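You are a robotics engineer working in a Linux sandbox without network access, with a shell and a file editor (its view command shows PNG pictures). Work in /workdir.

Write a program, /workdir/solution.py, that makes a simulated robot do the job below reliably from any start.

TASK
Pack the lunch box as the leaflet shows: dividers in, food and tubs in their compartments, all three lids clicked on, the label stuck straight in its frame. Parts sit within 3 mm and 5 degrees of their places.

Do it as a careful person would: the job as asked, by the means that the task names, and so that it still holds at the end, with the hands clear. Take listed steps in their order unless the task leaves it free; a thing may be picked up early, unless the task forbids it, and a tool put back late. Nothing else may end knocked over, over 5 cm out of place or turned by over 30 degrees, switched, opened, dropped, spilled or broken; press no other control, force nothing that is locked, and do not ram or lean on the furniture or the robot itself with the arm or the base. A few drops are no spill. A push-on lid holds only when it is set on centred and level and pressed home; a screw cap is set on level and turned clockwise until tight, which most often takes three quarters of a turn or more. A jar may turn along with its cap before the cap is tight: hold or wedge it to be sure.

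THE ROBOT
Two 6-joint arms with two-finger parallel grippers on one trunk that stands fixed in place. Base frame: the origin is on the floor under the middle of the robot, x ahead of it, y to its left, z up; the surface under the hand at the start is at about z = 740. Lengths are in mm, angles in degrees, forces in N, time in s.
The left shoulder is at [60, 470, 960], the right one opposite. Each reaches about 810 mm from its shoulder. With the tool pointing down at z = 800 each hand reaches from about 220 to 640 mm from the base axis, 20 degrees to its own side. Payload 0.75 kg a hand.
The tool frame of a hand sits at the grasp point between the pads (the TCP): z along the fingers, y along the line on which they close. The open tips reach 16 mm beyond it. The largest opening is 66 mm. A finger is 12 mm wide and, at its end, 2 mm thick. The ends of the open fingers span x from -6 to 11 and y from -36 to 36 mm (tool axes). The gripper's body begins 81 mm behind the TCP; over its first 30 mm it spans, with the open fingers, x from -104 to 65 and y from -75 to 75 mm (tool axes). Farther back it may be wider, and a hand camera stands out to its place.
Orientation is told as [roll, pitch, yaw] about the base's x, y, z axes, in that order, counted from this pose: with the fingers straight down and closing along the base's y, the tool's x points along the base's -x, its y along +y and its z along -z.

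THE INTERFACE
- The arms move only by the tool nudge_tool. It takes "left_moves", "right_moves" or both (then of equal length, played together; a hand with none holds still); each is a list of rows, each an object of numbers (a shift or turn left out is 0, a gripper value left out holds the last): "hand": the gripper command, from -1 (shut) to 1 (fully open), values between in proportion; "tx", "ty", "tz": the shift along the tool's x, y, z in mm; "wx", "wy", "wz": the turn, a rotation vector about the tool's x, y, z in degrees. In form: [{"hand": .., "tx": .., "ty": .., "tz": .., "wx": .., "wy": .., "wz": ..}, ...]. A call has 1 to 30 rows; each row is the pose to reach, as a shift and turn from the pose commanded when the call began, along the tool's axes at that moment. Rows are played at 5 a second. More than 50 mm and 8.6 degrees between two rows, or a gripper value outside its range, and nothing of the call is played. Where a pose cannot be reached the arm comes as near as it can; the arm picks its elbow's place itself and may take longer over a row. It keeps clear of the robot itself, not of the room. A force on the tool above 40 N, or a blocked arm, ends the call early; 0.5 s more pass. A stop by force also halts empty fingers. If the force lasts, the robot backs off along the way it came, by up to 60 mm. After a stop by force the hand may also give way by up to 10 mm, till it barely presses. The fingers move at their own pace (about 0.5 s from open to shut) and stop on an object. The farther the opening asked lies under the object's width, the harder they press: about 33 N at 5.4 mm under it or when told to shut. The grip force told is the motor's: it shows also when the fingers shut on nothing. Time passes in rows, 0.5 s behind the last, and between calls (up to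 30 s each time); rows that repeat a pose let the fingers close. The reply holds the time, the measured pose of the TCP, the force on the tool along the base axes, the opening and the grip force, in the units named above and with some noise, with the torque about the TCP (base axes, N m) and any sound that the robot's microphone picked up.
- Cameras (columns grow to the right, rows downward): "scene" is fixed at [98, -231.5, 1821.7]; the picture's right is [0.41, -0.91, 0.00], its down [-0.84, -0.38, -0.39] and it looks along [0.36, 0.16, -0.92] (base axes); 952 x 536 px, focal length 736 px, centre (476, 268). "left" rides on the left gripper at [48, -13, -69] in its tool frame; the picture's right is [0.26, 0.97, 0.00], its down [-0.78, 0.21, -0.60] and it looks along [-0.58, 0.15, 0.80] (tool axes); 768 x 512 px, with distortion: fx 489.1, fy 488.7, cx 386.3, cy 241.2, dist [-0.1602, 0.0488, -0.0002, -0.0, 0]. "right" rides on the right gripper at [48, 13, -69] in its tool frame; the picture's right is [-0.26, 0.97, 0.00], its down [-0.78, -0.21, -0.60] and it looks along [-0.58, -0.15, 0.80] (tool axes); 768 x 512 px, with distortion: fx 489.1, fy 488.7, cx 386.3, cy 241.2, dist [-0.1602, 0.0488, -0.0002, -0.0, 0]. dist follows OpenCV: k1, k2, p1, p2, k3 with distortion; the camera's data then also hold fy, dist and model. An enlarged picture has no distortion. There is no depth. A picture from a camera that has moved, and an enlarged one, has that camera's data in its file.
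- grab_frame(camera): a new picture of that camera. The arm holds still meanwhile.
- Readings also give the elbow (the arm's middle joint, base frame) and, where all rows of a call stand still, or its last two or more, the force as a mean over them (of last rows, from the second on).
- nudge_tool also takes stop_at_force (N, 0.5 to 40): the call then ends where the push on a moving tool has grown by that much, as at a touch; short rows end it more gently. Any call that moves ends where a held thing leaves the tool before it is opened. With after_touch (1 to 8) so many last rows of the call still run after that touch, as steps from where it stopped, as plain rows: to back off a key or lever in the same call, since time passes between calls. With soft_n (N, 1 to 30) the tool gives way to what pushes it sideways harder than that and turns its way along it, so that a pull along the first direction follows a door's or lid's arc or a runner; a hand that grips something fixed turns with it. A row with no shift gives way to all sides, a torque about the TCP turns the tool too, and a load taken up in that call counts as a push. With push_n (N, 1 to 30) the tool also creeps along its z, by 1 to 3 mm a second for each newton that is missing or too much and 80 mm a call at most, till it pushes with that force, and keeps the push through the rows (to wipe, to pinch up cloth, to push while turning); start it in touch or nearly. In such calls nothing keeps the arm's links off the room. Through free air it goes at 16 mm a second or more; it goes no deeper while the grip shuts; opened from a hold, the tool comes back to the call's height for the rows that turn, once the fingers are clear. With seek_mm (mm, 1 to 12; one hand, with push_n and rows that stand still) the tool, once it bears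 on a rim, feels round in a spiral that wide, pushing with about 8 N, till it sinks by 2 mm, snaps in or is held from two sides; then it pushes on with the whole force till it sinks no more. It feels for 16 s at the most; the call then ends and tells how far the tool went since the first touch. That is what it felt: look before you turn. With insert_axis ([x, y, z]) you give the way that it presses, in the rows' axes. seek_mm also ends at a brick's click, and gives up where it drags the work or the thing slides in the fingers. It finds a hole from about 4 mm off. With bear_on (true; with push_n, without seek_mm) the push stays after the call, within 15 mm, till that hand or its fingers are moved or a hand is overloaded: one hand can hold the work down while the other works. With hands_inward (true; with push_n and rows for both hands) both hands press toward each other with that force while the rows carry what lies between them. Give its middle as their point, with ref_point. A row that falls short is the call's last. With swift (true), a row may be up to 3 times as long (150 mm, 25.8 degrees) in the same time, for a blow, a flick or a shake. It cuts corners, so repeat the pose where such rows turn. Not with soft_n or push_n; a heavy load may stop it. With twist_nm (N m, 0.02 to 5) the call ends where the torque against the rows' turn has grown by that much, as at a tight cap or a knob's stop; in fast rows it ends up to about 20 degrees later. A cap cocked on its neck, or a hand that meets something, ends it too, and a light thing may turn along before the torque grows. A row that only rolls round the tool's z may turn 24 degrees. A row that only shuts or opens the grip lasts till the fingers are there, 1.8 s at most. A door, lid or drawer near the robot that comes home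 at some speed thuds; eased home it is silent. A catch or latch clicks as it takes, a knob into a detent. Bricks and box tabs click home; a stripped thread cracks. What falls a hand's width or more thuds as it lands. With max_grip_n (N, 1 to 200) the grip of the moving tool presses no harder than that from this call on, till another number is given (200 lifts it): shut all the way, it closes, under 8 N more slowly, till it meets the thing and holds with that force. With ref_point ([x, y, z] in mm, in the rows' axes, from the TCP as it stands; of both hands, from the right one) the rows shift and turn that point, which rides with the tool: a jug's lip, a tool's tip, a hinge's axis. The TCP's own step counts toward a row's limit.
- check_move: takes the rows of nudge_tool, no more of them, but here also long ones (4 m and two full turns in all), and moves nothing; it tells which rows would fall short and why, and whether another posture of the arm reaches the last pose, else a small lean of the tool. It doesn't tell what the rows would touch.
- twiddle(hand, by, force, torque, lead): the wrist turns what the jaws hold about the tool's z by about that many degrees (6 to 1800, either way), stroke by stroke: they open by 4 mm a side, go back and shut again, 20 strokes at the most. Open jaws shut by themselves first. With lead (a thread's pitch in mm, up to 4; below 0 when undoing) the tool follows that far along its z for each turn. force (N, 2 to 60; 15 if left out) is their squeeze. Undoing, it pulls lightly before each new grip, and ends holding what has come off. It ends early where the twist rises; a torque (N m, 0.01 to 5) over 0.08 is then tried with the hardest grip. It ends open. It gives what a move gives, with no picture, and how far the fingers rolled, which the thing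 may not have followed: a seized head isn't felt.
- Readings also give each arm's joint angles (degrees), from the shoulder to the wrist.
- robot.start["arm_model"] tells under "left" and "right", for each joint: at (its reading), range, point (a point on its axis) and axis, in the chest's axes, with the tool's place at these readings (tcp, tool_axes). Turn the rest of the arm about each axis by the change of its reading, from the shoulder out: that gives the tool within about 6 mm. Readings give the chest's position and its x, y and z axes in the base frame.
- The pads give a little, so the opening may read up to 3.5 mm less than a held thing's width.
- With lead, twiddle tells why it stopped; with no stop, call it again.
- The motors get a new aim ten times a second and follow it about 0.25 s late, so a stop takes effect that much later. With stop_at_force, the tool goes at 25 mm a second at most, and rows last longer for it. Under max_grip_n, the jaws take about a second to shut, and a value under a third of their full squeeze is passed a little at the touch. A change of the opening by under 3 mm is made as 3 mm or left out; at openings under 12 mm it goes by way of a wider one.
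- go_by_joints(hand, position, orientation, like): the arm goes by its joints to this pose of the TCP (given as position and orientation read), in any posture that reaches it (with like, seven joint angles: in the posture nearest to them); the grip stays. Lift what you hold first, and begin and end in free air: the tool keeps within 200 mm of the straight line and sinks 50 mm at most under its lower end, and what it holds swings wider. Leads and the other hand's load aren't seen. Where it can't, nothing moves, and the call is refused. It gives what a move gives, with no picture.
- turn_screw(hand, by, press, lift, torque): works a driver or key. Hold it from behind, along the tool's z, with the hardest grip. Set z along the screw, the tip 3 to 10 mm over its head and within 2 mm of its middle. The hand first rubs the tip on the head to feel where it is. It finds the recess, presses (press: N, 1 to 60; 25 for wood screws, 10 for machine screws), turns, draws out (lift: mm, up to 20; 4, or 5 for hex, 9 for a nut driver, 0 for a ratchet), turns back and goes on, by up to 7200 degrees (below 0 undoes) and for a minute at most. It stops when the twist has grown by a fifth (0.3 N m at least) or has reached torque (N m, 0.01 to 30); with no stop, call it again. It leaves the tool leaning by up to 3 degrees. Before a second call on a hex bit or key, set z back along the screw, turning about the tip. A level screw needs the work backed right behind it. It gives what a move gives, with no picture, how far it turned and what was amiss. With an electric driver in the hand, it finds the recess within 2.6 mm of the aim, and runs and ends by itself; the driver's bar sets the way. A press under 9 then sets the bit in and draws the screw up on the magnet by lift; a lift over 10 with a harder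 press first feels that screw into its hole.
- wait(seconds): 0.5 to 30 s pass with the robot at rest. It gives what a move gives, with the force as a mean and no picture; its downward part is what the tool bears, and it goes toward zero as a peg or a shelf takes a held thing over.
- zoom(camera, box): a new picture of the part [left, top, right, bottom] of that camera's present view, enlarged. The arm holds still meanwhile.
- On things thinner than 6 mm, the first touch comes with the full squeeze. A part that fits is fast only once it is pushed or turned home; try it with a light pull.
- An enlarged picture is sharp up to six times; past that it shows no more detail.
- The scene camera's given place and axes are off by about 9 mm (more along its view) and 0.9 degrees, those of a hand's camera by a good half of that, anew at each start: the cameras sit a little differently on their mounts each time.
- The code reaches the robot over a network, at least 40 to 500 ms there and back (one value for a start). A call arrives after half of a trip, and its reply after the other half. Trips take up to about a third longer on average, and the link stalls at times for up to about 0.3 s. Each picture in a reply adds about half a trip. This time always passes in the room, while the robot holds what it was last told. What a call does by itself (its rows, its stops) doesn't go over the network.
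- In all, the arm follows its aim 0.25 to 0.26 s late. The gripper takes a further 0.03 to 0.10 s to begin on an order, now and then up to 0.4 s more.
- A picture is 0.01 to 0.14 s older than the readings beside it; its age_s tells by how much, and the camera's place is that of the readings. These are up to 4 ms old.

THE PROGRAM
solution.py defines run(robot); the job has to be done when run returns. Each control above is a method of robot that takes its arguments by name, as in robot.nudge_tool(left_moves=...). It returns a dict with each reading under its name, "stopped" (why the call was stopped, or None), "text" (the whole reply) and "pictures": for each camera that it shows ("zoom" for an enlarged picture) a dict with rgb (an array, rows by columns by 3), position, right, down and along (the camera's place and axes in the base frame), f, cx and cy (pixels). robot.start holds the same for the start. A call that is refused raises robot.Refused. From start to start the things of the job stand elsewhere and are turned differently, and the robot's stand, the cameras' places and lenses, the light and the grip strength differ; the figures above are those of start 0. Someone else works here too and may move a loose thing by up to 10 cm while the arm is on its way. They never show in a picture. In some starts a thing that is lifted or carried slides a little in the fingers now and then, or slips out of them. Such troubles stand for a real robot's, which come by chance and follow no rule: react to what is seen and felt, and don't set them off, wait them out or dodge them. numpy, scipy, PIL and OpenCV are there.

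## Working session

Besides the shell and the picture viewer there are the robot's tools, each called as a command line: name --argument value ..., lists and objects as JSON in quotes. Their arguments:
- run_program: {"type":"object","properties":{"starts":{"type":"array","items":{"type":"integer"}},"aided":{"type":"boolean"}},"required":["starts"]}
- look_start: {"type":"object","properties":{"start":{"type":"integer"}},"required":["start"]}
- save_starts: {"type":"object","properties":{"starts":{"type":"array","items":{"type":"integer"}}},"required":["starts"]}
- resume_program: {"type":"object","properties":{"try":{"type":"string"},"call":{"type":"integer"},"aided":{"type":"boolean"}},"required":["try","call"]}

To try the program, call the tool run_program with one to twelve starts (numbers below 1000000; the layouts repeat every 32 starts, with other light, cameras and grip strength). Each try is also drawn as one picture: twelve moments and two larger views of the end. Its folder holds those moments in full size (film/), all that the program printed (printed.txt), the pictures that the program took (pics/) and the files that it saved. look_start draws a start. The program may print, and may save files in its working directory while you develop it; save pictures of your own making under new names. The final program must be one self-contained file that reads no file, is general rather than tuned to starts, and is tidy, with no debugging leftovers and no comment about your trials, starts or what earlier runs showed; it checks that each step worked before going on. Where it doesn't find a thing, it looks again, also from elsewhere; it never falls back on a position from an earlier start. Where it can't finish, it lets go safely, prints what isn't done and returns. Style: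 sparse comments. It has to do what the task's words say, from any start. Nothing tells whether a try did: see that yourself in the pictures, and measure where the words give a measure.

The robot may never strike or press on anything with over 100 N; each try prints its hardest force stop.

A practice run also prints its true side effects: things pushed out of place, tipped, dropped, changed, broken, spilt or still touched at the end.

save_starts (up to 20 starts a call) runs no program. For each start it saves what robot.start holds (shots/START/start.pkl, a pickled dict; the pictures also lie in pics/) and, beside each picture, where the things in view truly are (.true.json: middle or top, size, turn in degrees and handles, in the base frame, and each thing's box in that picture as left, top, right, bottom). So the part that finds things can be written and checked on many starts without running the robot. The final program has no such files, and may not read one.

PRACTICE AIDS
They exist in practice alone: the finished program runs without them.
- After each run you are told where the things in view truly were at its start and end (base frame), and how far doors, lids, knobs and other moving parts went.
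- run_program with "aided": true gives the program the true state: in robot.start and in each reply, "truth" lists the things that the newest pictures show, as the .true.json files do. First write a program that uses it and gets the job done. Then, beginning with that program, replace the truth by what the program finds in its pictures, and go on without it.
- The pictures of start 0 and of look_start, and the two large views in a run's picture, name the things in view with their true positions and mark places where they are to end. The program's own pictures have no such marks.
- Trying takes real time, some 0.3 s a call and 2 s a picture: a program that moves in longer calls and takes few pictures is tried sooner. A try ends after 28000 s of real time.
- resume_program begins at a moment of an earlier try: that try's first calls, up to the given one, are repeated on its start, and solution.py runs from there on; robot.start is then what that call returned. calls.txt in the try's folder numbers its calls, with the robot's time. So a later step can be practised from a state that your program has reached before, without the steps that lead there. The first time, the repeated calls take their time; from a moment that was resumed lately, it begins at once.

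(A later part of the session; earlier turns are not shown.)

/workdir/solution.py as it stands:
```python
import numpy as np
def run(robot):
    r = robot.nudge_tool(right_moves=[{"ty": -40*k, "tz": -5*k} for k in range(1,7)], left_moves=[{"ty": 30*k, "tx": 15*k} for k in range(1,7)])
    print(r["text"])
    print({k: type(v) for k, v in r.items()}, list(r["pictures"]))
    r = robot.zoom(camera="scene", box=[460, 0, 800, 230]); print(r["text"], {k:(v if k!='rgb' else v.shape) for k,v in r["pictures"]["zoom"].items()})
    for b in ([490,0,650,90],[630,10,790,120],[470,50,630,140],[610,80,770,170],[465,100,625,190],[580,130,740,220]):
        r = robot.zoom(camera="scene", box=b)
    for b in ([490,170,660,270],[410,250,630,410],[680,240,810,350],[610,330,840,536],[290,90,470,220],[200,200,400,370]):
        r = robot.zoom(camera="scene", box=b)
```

View /workdir/v/a.png

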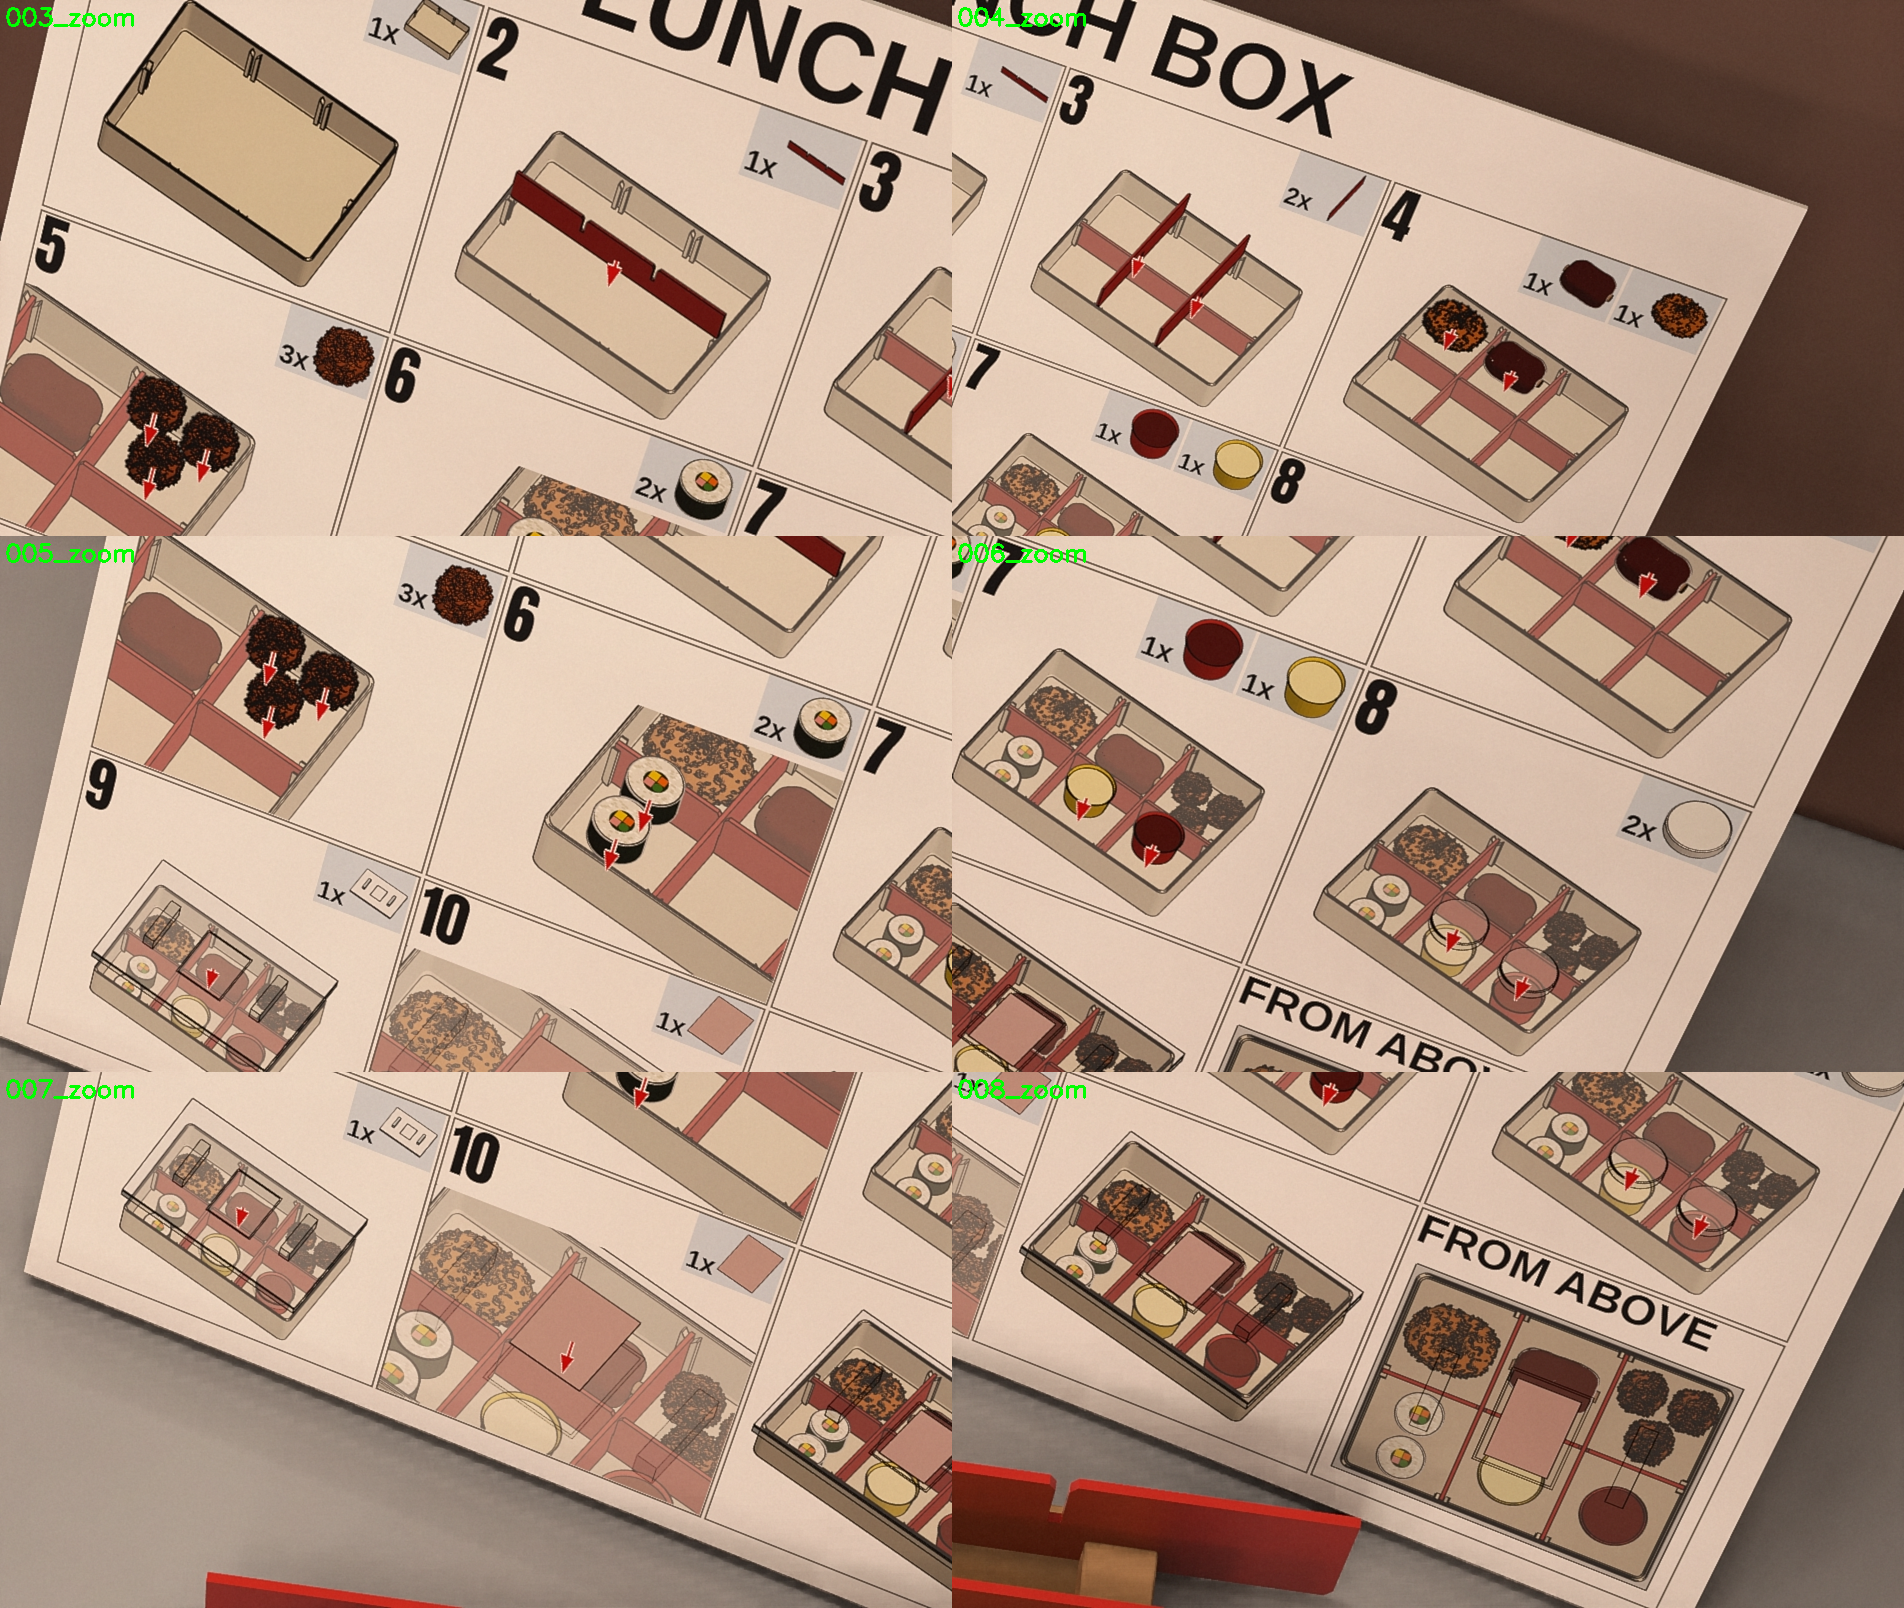

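View /workdir/v/b.png

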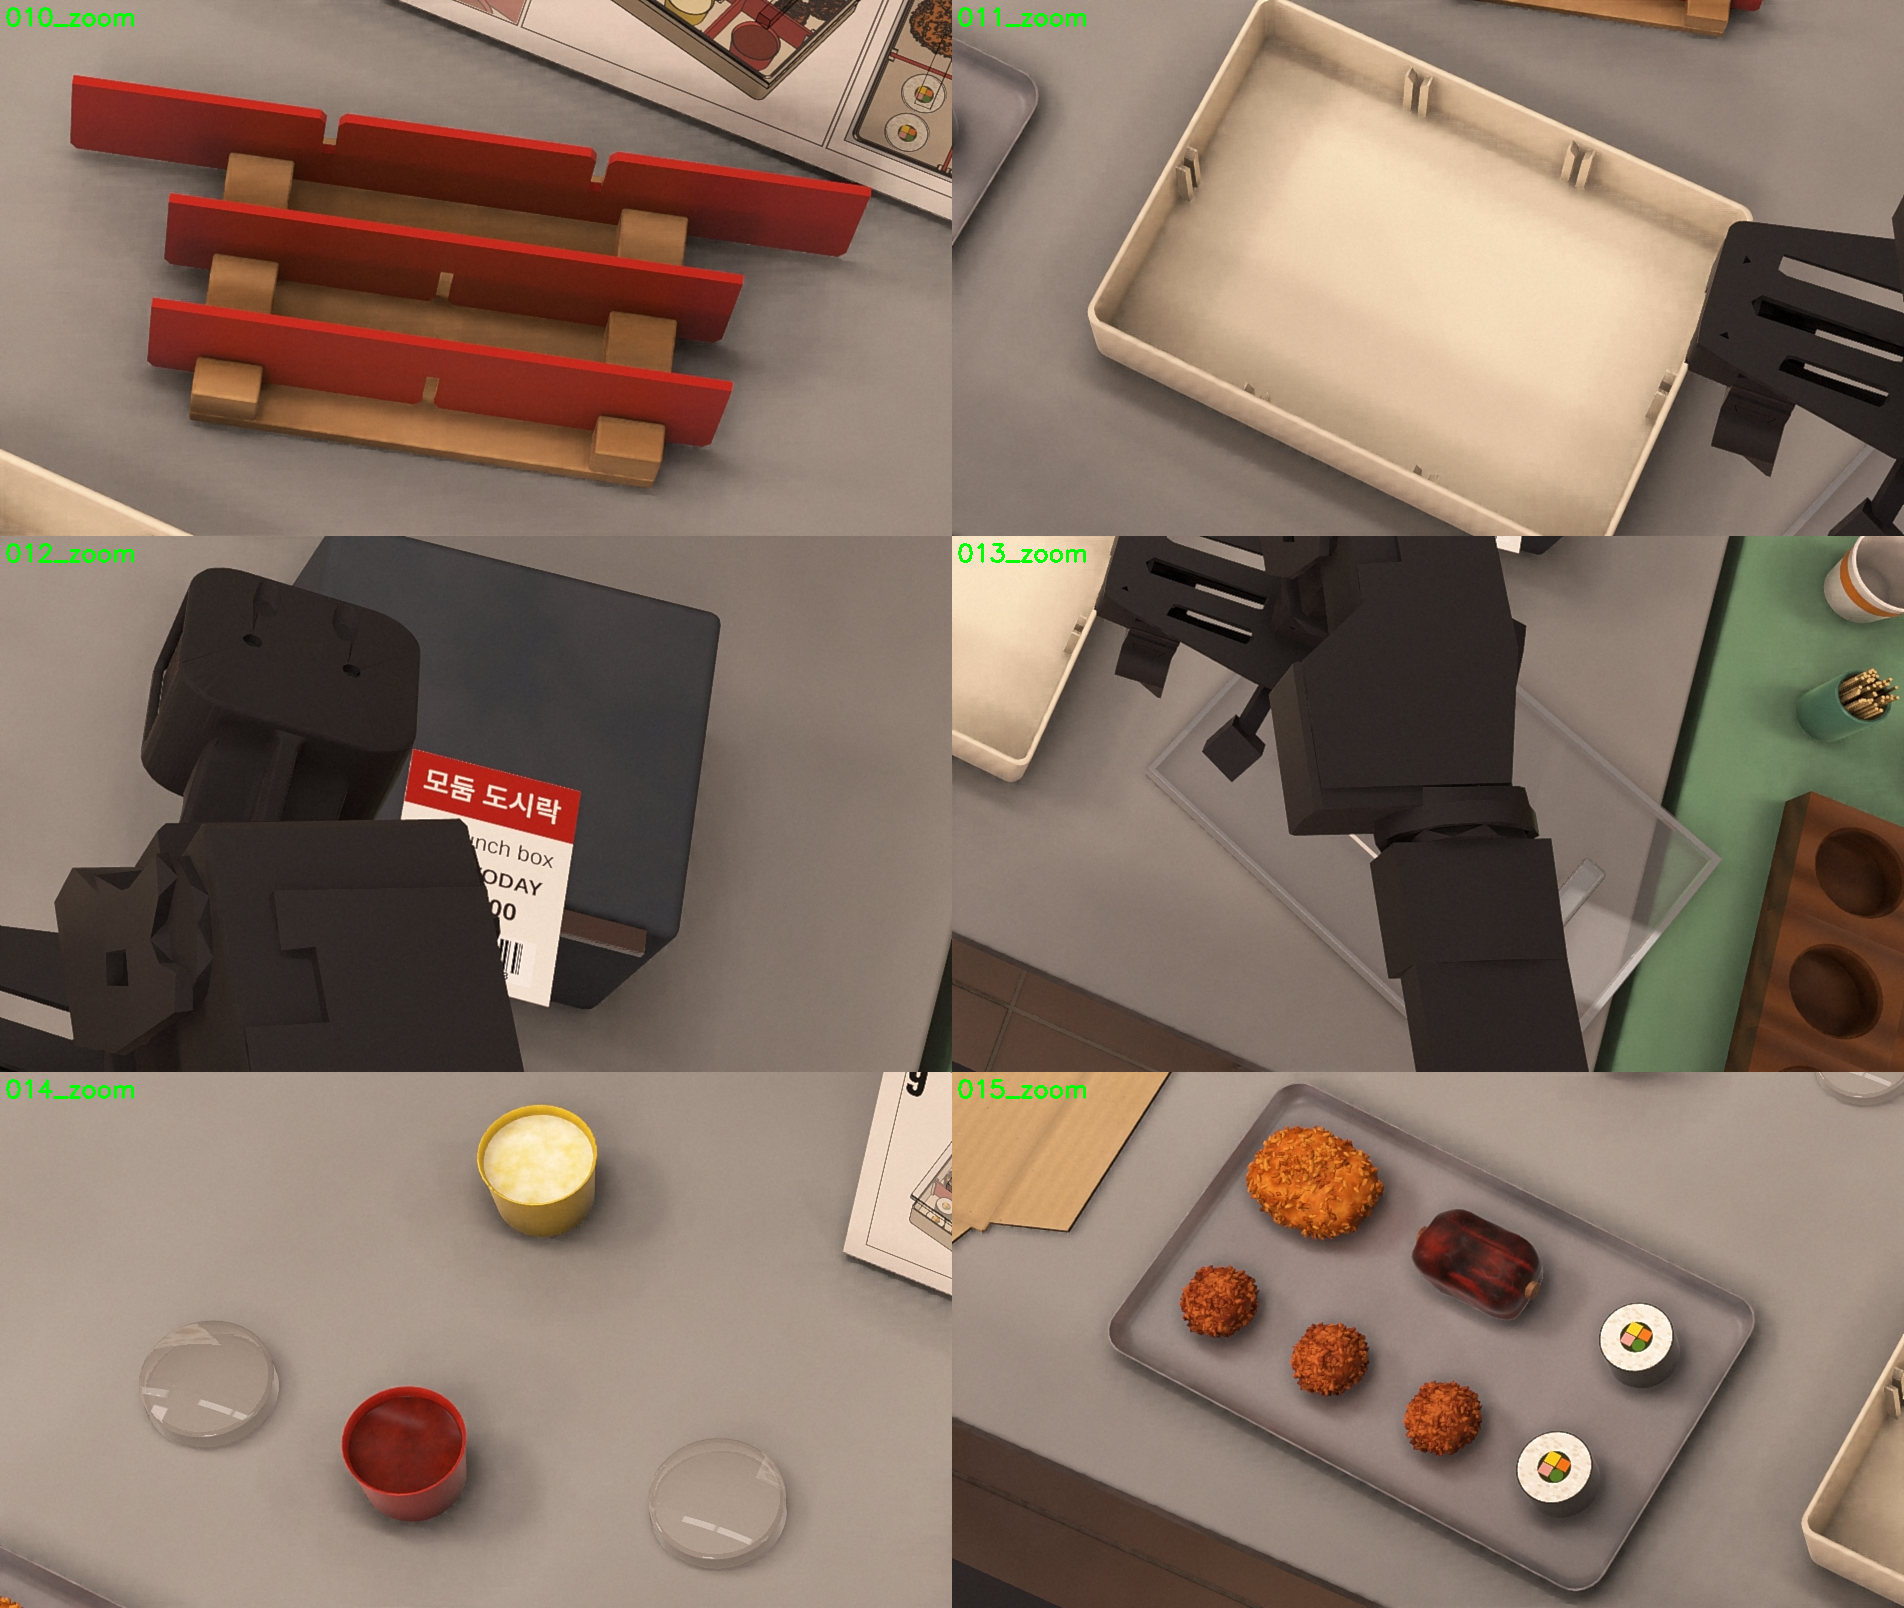

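```bash
cd /workdir && python3 - <<'EOF'
import json,glob,collections,numpy as np,pickle
for s in range(32):
    seen={}
    for c in ('scene','left','right'):
        for t in json.load(open(f'shots/{s}/pics/000_{c}.true.json'))['things']:
            seen[(t['name'],tuple(t['centre']))]=t
    st=pickle.load(open(f'shots/{s}/start.pkl','rb'))
    o=f'{s:2d}'
    for n,a in (('cream lunch box','box'),('long divider','LD'),('glazed rib','rib'),('radish tub','rad'),('sauce tub','sau'),('round tub lid','lid'),('lunch box label','lab')):
        for t in seen.values():
            if t['name']==n: o+=f" {a} {t['centre'][0]:.0f},{t['centre'][1]:.0f}"+(f",{t['yaw']:.0f}" if a in('box','LD','lab') else '')
    p=st['pictures']['scene']
    print(o,'cam',p['position'].round().astype(int).tolist(),round(p['f']))
EOF
```

```text
 0 box 429,-148,-93 LD 673,-144,-76 rib 419,194 rad 718,197 sau 574,187 lid 609,66 lid 578,283 lab 577,-442,-83 cam [98, -232, 1822] 736
 1 box 331,-161,-104 LD 563,-192,-79 rib 303,150 rad 399,78 sau 495,86 lid 534,-22 lid 498,228 lab 494,-418,-94 cam [-39, -341, 2165] 736
 2 box 348,-179,-86 LD 564,-134,-89 rib 332,178 rad 486,236 sau 589,236 lid 452,28 lid 547,131 lab 482,-386,-101 cam [172, -132, 1861] 578
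 3 box 380,-140,-99 LD 607,-226,-88 rib 357,174 rad 505,194 sau 561,46 lid 528,312 lid 672,137 lab 540,-425,-112 cam [91, -291, 1813] 696
 4 box 316,-143,-82 LD 538,-154,-100 rib 315,164 rad 460,238 sau 415,39 lid 500,58 lid 572,284 lab 455,-418,-97 cam [-55, -367, 2180] 736
 5 box 299,-238,-85 LD 514,-206,-102 rib 349,109 rad 622,123 sau 474,216 lid 488,2 lid 518,116 lab 508,-510,-89 cam [98, -346, 1809] 607
 6 box 335,-204,92 LD 559,-287,-92 rib 359,124 rad 652,77 sau 536,20 lid 494,148 lid 586,206 lab 467,-554,-95 cam [49, -278, 1814] 736
 7 box 362,-85,-103 LD 627,-139,-77 rib 350,228 rad 543,24 sau 470,97 lid 610,113 lid 680,216 lab 596,-443,-76 cam [161, 127, 1840] 472
 8 box 366,-174,-8 LD 602,-125,-90 rib 351,151 rad 476,39 sau 579,37 lid 733,214 lid 599,274 lab 486,-459,-79 cam [151, -157, 1872] 648
 9 box 376,-109,82 LD 612,-193,-82 rib 376,213 rad 542,82 sau 555,186 lid 567,301 lid 658,197 lab 554,-478,-62 cam [24, -198, 1794] 736
10 box 297,-54,-83 LD 521,-130,-97 rib 316,265 rad 427,193 sau 471,50 lid 558,363 lid 612,258 lab 473,-381,-68 cam [150, 217, 1824] 497
11 box 419,-227,104 LD 663,-173,-86 rib 401,126 rad 560,102 sau 526,-31 lid 654,102 lid 608,235 lab 609,-417,-89 cam [230, -278, 1880] 617
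12 box 342,-215,-88 LD 560,-216,-87 rib 316,102 rad 448,-43 sau 530,-7 lid 551,159 lid 455,97 lab 450,-484,-121 cam [157, -142, 1842] 506
13 box 301,-120,-101 LD 571,-221,-101 rib 318,220 rad 540,58 sau 656,165 lid 443,373 lid 494,222 lab 529,-416,-112 cam [-160, -143, 2126] 736
14 box 418,-158,-4 LD 667,-200,-89 rib 400,208 rad 530,116 sau 526,212 lid 477,-8 lid 696,220 lab 606,-472,-56 cam [42, -156, 2151] 736
15 box 357,-255,-91 LD 606,-163,-91 rib 350,63 rad 547,33 sau 580,139 lid 510,233 lid 486,123 lab 531,-526,-59 cam [192, -81, 1857] 596
16 box 359,-168,175 LD 632,-84,-92 rib 347,178 rad 356,-21 sau 460,300 lid 553,88 lid 541,199 lab 498,-438,-95 cam [-112, -206, 2090] 736
17 box 382,-129,-91 LD 598,-148,-81 rib 345,164 rad 529,55 sau 459,216 lid 621,29 lid 694,167 lab 506,-368,-100 cam [-120, -13, 2083] 736
18 box 456,-185,-89 LD 674,-223,-94 rib 403,130 rad 523,-4 sau 581,90 lid 631,-43 lid 647,285 lab 601,-449,-91 cam [180, -271, 1872] 718
19 box 345,-5,90 LD 565,4,-90 rib 327,297 rad 520,464 sau 440,283 lid 526,183 lid 695,310 lab 467,-235,-75 cam [159, 35, 1839] 537
20 box 344,-178,-100 LD 591,-179,-82 rib 369,149 rad 510,-39 sau 555,74 lid 660,151 lid 493,201 lab 505,-399,-82 cam [73, -272, 2152] 736
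21 box 371,-240,-174 LD 615,-265,-91 rib 346,124 rad 468,-76 sau 525,219 lid 595,-12 lid 605,97 lab 578,-523,-122 cam [-49, -486, 2098] 736
22 box 383,-81,-92 LD 582,-108,-95 rib 360,206 rad 564,52 sau 548,356 lid 505,171 lid 666,270 lab 546,-396,-77 cam [169, -48, 1830] 645
23 box 323,-86,-79 LD 556,-166,-87 rib 299,259 rad 412,329 sau 569,-2 lid 623,235 lid 434,185 lab 475,-410,-94 cam [184, -133, 1853] 627
24 box 364,-117,-90 LD 592,-184,-101 rib 364,209 rad 479,132 sau 500,217 lid 515,-19 lid 568,92 lab 547,-416,-118 cam [-70, -236, 2140] 736
25 box 363,-167,-86 LD 605,-147,-90 rib 351,223 rad 512,168 sau 526,297 lid 527,24 lid 655,223 lab 493,-463,-56 cam [199, -454, 1788] 447
26 box 409,-237,-106 LD 668,-211,-92 rib 402,64 rad 529,96 sau 554,-38 lid 638,55 lid 634,159 lab 647,-523,-106 cam [25, -159, 1784] 600
27 box 380,-212,-90 LD 600,-242,-69 rib 347,118 rad 586,188 sau 610,95 lid 488,121 lid 532,-40 lab 551,-437,-86 cam [37, -300, 1821] 735
28 box 445,-180,-94 LD 658,-179,-79 rib 423,129 rad 533,138 sau 540,289 lid 665,98 lid 606,199 lab 592,-438,-124 cam [214, -292, 1816] 532
29 box 358,-126,-90 LD 599,-224,-85 rib 356,187 rad 545,1 sau 708,229 lid 616,262 lid 483,132 lab 561,-462,-66 cam [-66, -264, 2126] 736
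30 box 334,-187,-81 LD 594,-144,-91 rib 328,167 rad 447,41 sau 425,175 lid 605,157 lid 527,1 lab 503,-381,-85 cam [188, -263, 1850] 614
31 box 313,-39,-91 LD 588,-81,-88 rib 306,285 rad 539,278 sau 457,340 lid 545,97 lid 430,184 lab 447,-345,-73 cam [27, -126, 1789] 705
```

View /workdir/v/scenes1.png

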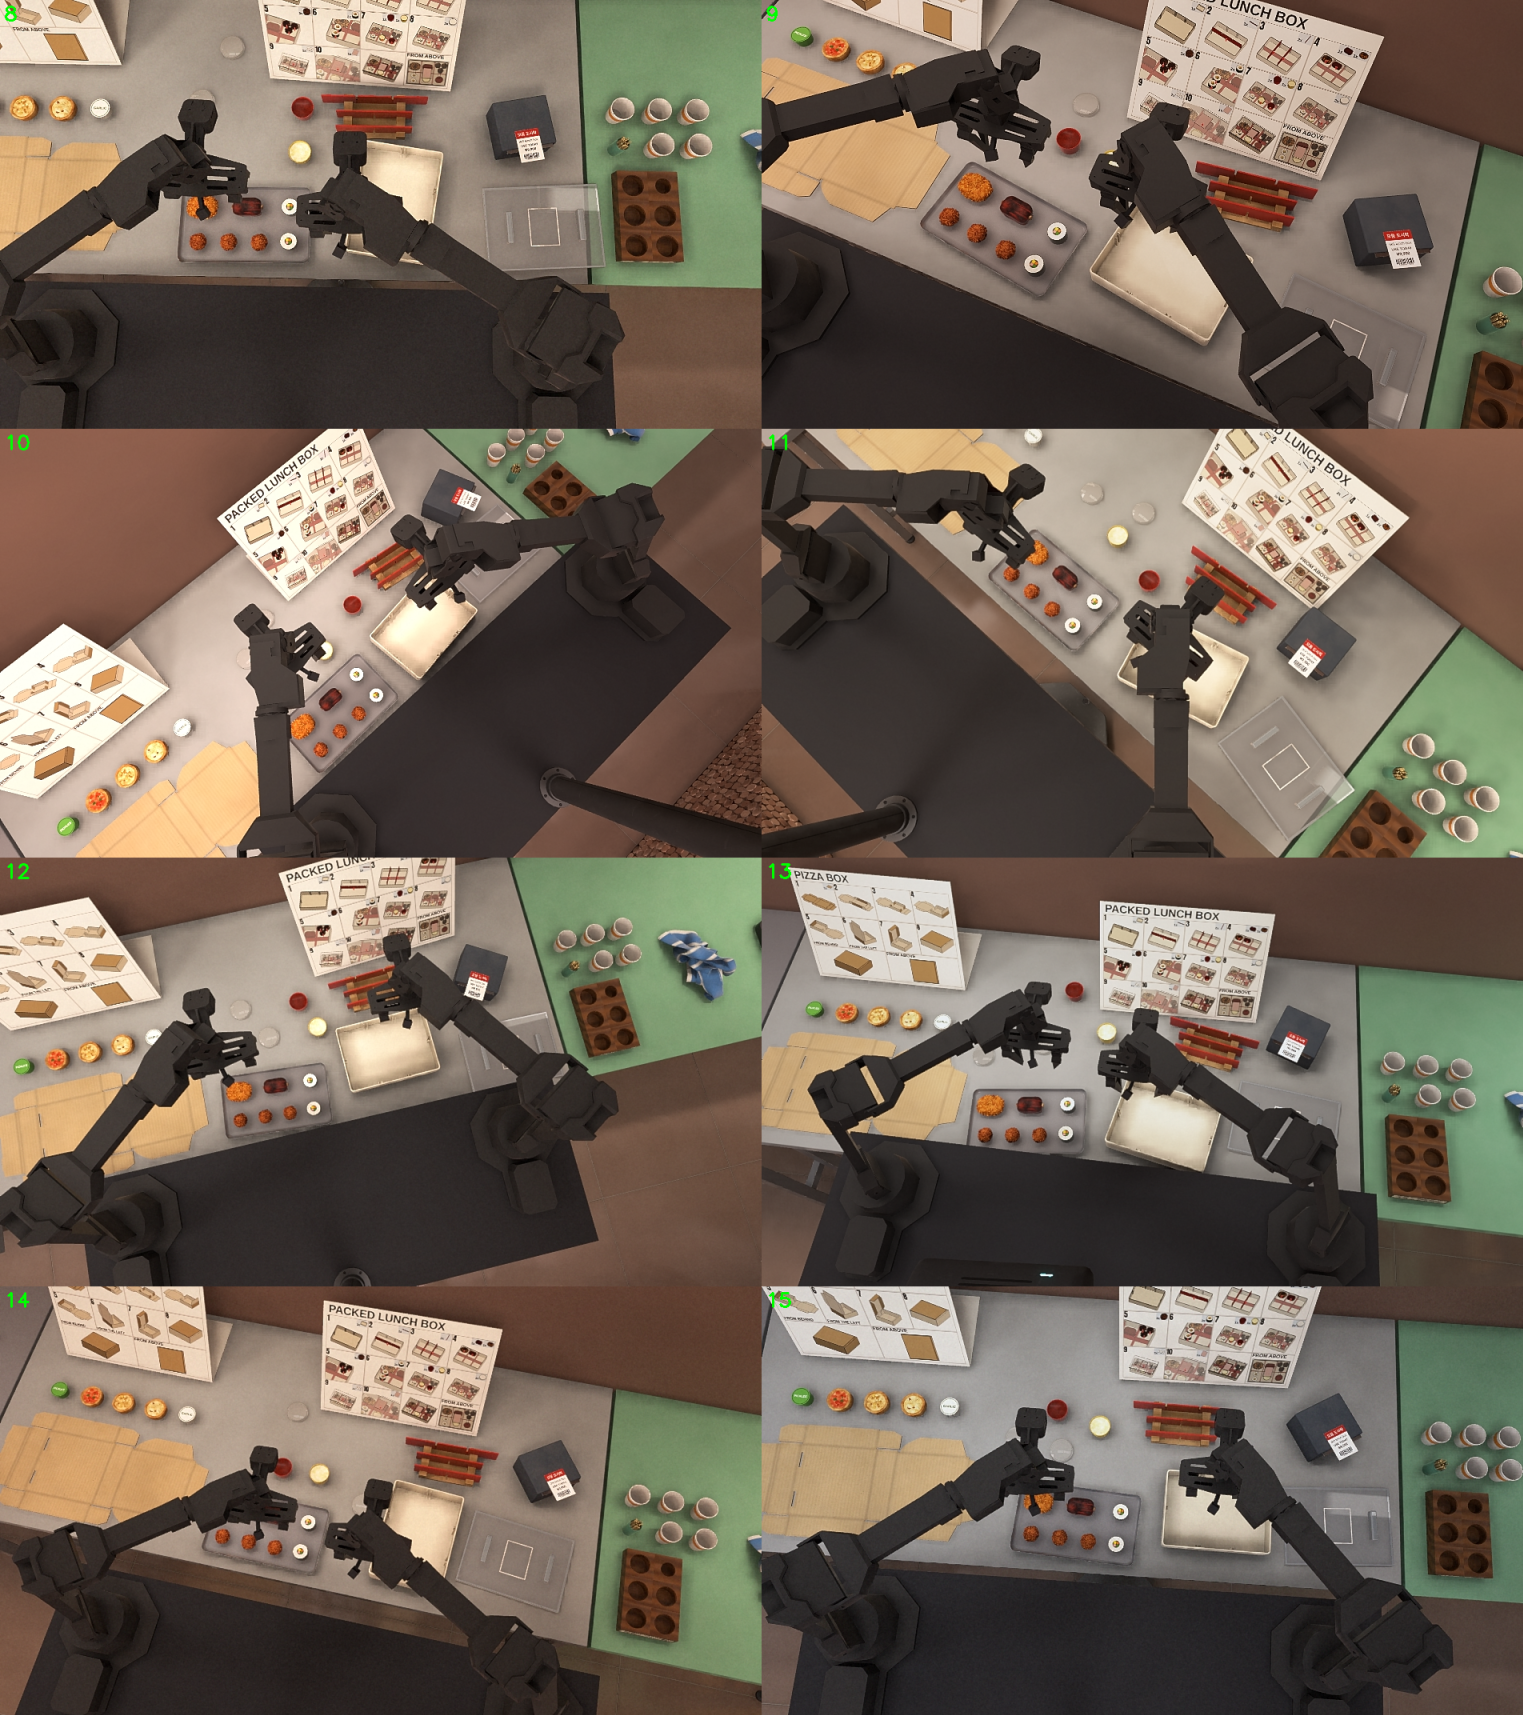

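View /workdir/runs/003_start0/film.png

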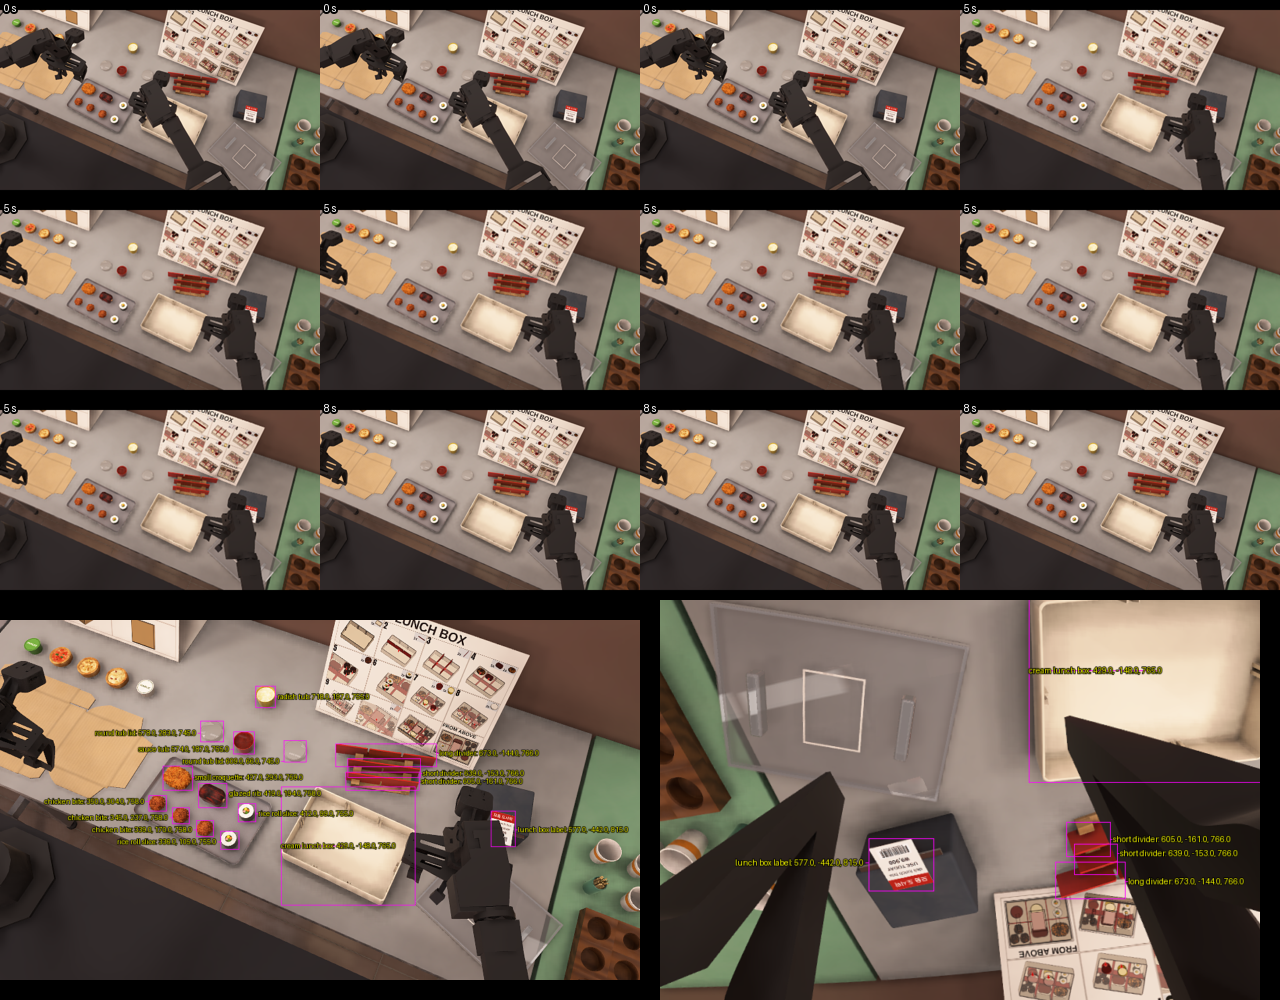

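```bash
cd /workdir && cat > dev/base0.py <<'EOF'
import numpy as np, pickle, os, time
from scipy.spatial.transform import Rotation as Rot
np.set_printoptions(precision=2, suppress=True, linewidth=200)
R0 = np.diag([-1., 1., -1.])
def rpy(r, p, y): return Rot.from_euler('xyz', [r, p, y], degrees=True).as_matrix() @ R0
def rv(v): return Rot.from_rotvec(np.radians(v)).as_matrix()
def vr(R): return np.degrees(Rot.from_matrix(R).as_rotvec())
LOG = []
class Arm:
    def __init__(s, robot, side):
        s.robot, s.side = robot, side
        s.take(robot.start); s.cp, s.cR = s.p.copy(), s.R.copy()
    def take(s, r):
        s.r = r; s.p = np.array(r[s.side+'_position']); s.R = rpy(*r[s.side+'_orientation'])
        s.q = np.array(r[s.side+'_joint angles']); s.f = np.array(r[s.side+'_ft_force'])
    def rows(s, poses, hand=None, **kw):
        rows = []
        for p, R in poses:
            t = s.cR.T @ (p - s.cp); w = vr(s.cR.T @ R)
            row = dict(zip(('tx','ty','tz','wx','wy','wz'), map(float, [*t, *w])))
            if hand is not None: row['hand'] = hand
            rows.append(row)
        r = s.robot.nudge_tool(**{s.side+'_moves': rows}, **kw)
        s.take(r); s.cp, s.cR = np.array(poses[-1][0], float), poses[-1][1]
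        LOG.append(dict(kind='move', side=s.side, cp=s.cp, cR=s.cR, r={k: v for k, v in r.items() if k != 'pictures'}))
        return r
    def go(s, p, R=None, hand=None, step=40, hold=0, **kw):
        p = np.array(p, float); R = s.cR if R is None else R
        w = vr(s.cR.T @ R)
        n = int(max(np.linalg.norm(p - s.cp) / step, np.linalg.norm(w) / 8)) + 1
        poses = [(s.cp + (p - s.cp) * k / n, s.cR @ rv(w * k / n)) for k in range(1, n + 1)] + [(p, R)] * hold
        while poses:
            r = s.rows(poses[:28], hand, **kw); poses = poses[28:]
        return r
    def err(s): return s.p - s.cp, vr(s.R @ s.cR.T)
    def snap(s, tag=''):
        r = s.robot.grab_frame(camera=s.side)
        LOG.append(dict(kind='pic', side=s.side, tag=tag, pic=r['pictures'][s.side], r={k: v for k, v in s.r.items() if k != 'pictures'}, rr={k: v for k, v in r.items() if k != 'pictures'}))
        return r
def zoom(robot, cam, box, tag=''):
    r = robot.zoom(camera=cam, box=box)
    LOG.append(dict(kind='zoom', side=cam, tag=tag, pic=r['pictures']['zoom']))
def dump(): pickle.dump(LOG, open('log.pkl', 'wb'))
EOF
cat dev/base0.py > solution.py; cat >> solution.py <<'EOF'
def run(robot):
    print(os.getcwd(), list(robot.start))
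    A = Arm(robot, 'right'); L = Arm(robot, 'left')
    L.go([250, 450, 1050], rpy(0,0,0))
    T = {t['name']: t for t in robot.start['truth']}
    print(robot.start['truth'][:1])
    b = np.array(T['cream lunch box']['centre'])
    t0 = time.time()
    for d, o in [((-60,0,220),(0,0,0)), ((-30,0,150),(0,0,0)), ((0,-50,200),(0,0,60)), ((0,-50,170),(0,0,90)), ((40,-30,200),(0,0,135)), ((0,-50,170),(0,0,45)),
                 ((0,50,200),(0,0,-45)), ((0,50,170),(0,0,-90)), ((60,0,170),(0,35,0)), ((0,0,170),(0,20,0)),((-120,0,170),(0,-20,0)), ((-60,-100,170),(30,0,0)), ((-60,100,170),(-30,0,0)), ((-60,0,220),(0,0,0))]:
        A.go(b + d, rpy(*o)); print(A.p, *A.err(), A.f, A.q)
        r = A.snap()
    print(time.time() - t0, r['text'], list(r))
    print('steps')
    for ax in range(3):
        for sgn in (1, -1):
            for k in range(6):
                d = np.zeros(3); d[ax] = sgn * 1.0
                A.go(A.cp + d); print(ax, sgn, A.p, *A.err(), A.f, A.q)
    print(robot.check_move(right_moves=[{'tx': -500}])['text'])
    print(robot.check_move(right_moves=[{'tx': 0}]))
    dump()
EOF
```

```text
(no output)
```

run_program --starts '[0]' --aided true

```text
start 0: the program ran to its end; ended at 75 s after 67 calls; force stops 0; side effects: none; picture: runs/004_start0/film.png
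truly, at the start (base frame, mm): cream lunch box middle [429.0, -148.0, 765.0], turned -93.0 degrees; long divider middle [673.0, -144.0, 766.0], turned -76.0 degrees; short divider middle [605.0, -161.0, 766.0], turned -76.0 degrees; short divider middle [639.0, -153.0, 766.0], turned -76.0 degrees; small croquette middle [427.0, 293.0, 759.0], turned -94.0 degrees; glazed rib middle [419.0, 194.0, 758.0], turned -94.0 degrees; rice roll slice middle [412.0, 99.0, 755.0], turned -94.0 degrees; rice roll slice middle [336.0, 105.0, 755.0], turned -94.0 degrees; chicken bite middle [350.0, 304.0, 758.0], turned -94.0 degrees; chicken bite middle [345.0, 237.0, 758.0], turned -94.0 degrees; chicken bite middle [339.0, 170.0, 758.0], turned -94.0 degrees; radish tub middle [718.0, 197.0, 755.0], turned 111.0 degrees; sauce tub middle [574.0, 187.0, 755.0], turned 140.0 degrees; lunch box label middle [577.0, -442.0, 815.0], turned -83.0 degrees; round tub lid middle [609.0, 66.0, 745.0], turned 114.0 degrees; round tub lid middle [578.0, 283.0, 745.0], turned -166.0 degrees
truly, at the end (base frame, mm): cream lunch box middle [429.0, -148.0, 765.0], turned -93.0 degrees; long divider middle [673.0, -144.0, 766.0], turned -76.0 degrees; short divider middle [605.0, -161.0, 766.0], turned -76.0 degrees; short divider middle [639.0, -153.0, 766.0], turned -76.0 degrees; small croquette middle [427.0, 293.0, 759.0], turned -94.0 degrees; glazed rib middle [419.0, 194.0, 758.0], turned -94.0 degrees; rice roll slice middle [412.0, 99.0, 755.0], turned -94.0 degrees; rice roll slice middle [336.0, 105.0, 755.0], turned -94.0 degrees; chicken bite middle [350.0, 304.0, 758.0], turned -94.0 degrees; chicken bite middle [345.0, 237.0, 758.0], turned -94.0 degrees; chicken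 bite middle [339.0, 170.0, 758.0], turned -94.0 degrees; radish tub middle [718.0, 197.0, 755.0], turned 111.0 degrees; sauce tub middle [574.0, 187.0, 755.0], turned 140.0 degrees; lunch box label middle [577.0, -442.0, 815.0], turned -83.0 degrees; round tub lid middle [609.0, 66.0, 745.0], turned 114.0 degrees; round tub lid middle [578.0, 283.0, 745.0], turned -166.0 degrees
 arm is stretched; short by 131.0 mm and 0.0 degrees; no clear posture reaches the last pose from here)
{'stopped': None, 'text': 'every row is in reach', 'every row is in reach': '', 'truth': [{'name': 'cream lunch box', 'centre': [429.0, -148.0, 765.0], 'size': [246.0, 177.0, 50.0], 'yaw': -93.0, 'tilt': 0, 'foot_top_z': [740.0, 790.0]}, {'name': 'long divider', 'centre': [673.0, -144.0, 766.0], 'size': [239.0, 3.0, 40.0], 'yaw': -76.0, 'tilt': 0, 'foot_top_z': [746.0, 786.0]}, {'name': 'short divider', 'centre': [605.0, -161.0, 766.0], 'size': [170.0, 3.0, 40.0], 'yaw': -76.0, 'tilt': 0, 'foot_top_z': [746.0, 786.0]}, {'name': 'short divider', 'centre': [639.0, -153.0, 766.0], 'size': [170.0, 3.0, 40.0], 'yaw': -76.0, 'tilt': 0, 'foot_top_z': [746.0, 786.0]}, {'name': 'small croquette', 'centre': [427.0, 293.0, 759.0], 'size': [67.0, 46.0, 30.0], 'yaw': -94.0, 'tilt': 0, 'foot_top_z': [744.0, 774.0]}, {'name': 'glazed rib', 'centre': [419.0, 194.0, 758.0], 'size': [63.0, 38.0, 28.0], 'yaw': -94.0, 'tilt': 0, 'foot_top_z': [744.0, 772.0]}, {'name': 'rice roll slice', 'centre': [412.0, 99.0, 755.0], 'size': [37.0, 37.0, 22.0], 'yaw': -94.0, 'tilt': 0, 'foot_top_z': [744.0, 766.0]}, {'name': 'rice roll slice', 'centre': [336.0, 105.0, 755.0], 'size': [37.0, 37.0, 22.0], 'yaw': -94.0, 'tilt': 0, 'foot_top_z': [744.0, 766.0]}, {'name': 'chicken bite', 'centre': [350.0, 304.0, 758.0], 'size': [32.0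, 34.0, 28.0], 'yaw': -94.0, 'tilt': 0, 'foot_top_z': [744.0, 772.0]}, {'name': 'chicken bite', 'centre': [345.0, 237.0, 758.0], 'size': [32.0, 34.0, 28.0], 'yaw': -94.0, 'tilt': 0, 'foot_top_z': [744.0, 772.0]}, {'name': 'chicken bite', 'centre': [339.0, 170.0, 758.0], 'size': [32.0, 34.0, 28.0], 'yaw': -94.0, 'tilt': 0, 'foot_top_z': [744.0, 772.0]}, {'name': 'radish tub', 'centre': [718.0, 197.0, 755.0], 'size': [50.0, 50.0, 30.0], 'yaw': 111.0, 'tilt': 0, 'foot_top_z': [740.0, 770.0]}, {'name': 'sauce tub', 'centre': [574.0, 187.0, 755.0], 'size': [50.0, 50.0, 30.0], 'yaw': 140.0, 'tilt': 0, 'foot_top_z': [740.0, 770.0]}, {'name': 'lunch box label', 'centre': [577.0, -442.0, 815.0], 'size': [50.0, 70.0, 0.0], 'yaw': -83.0, 'tilt': 0, 'foot_top_z': [815.0, 816.0]}, {'name': 'round tub lid', 'centre': [609.0, 66.0, 745.0], 'size': [58.0, 58.0, 11.0], 'yaw': 114.0, 'tilt': 0, 'foot_top_z': [740.0, 751.0]}, {'name': 'round tub lid', 'centre': [578.0, 283.0, 745.0], 'size': [58.0, 58.0, 11.0], 'yaw': -166.0, 'tilt': 0, 'foot_top_z': [740.0, 751.0]}], 'pictures': {}}
```

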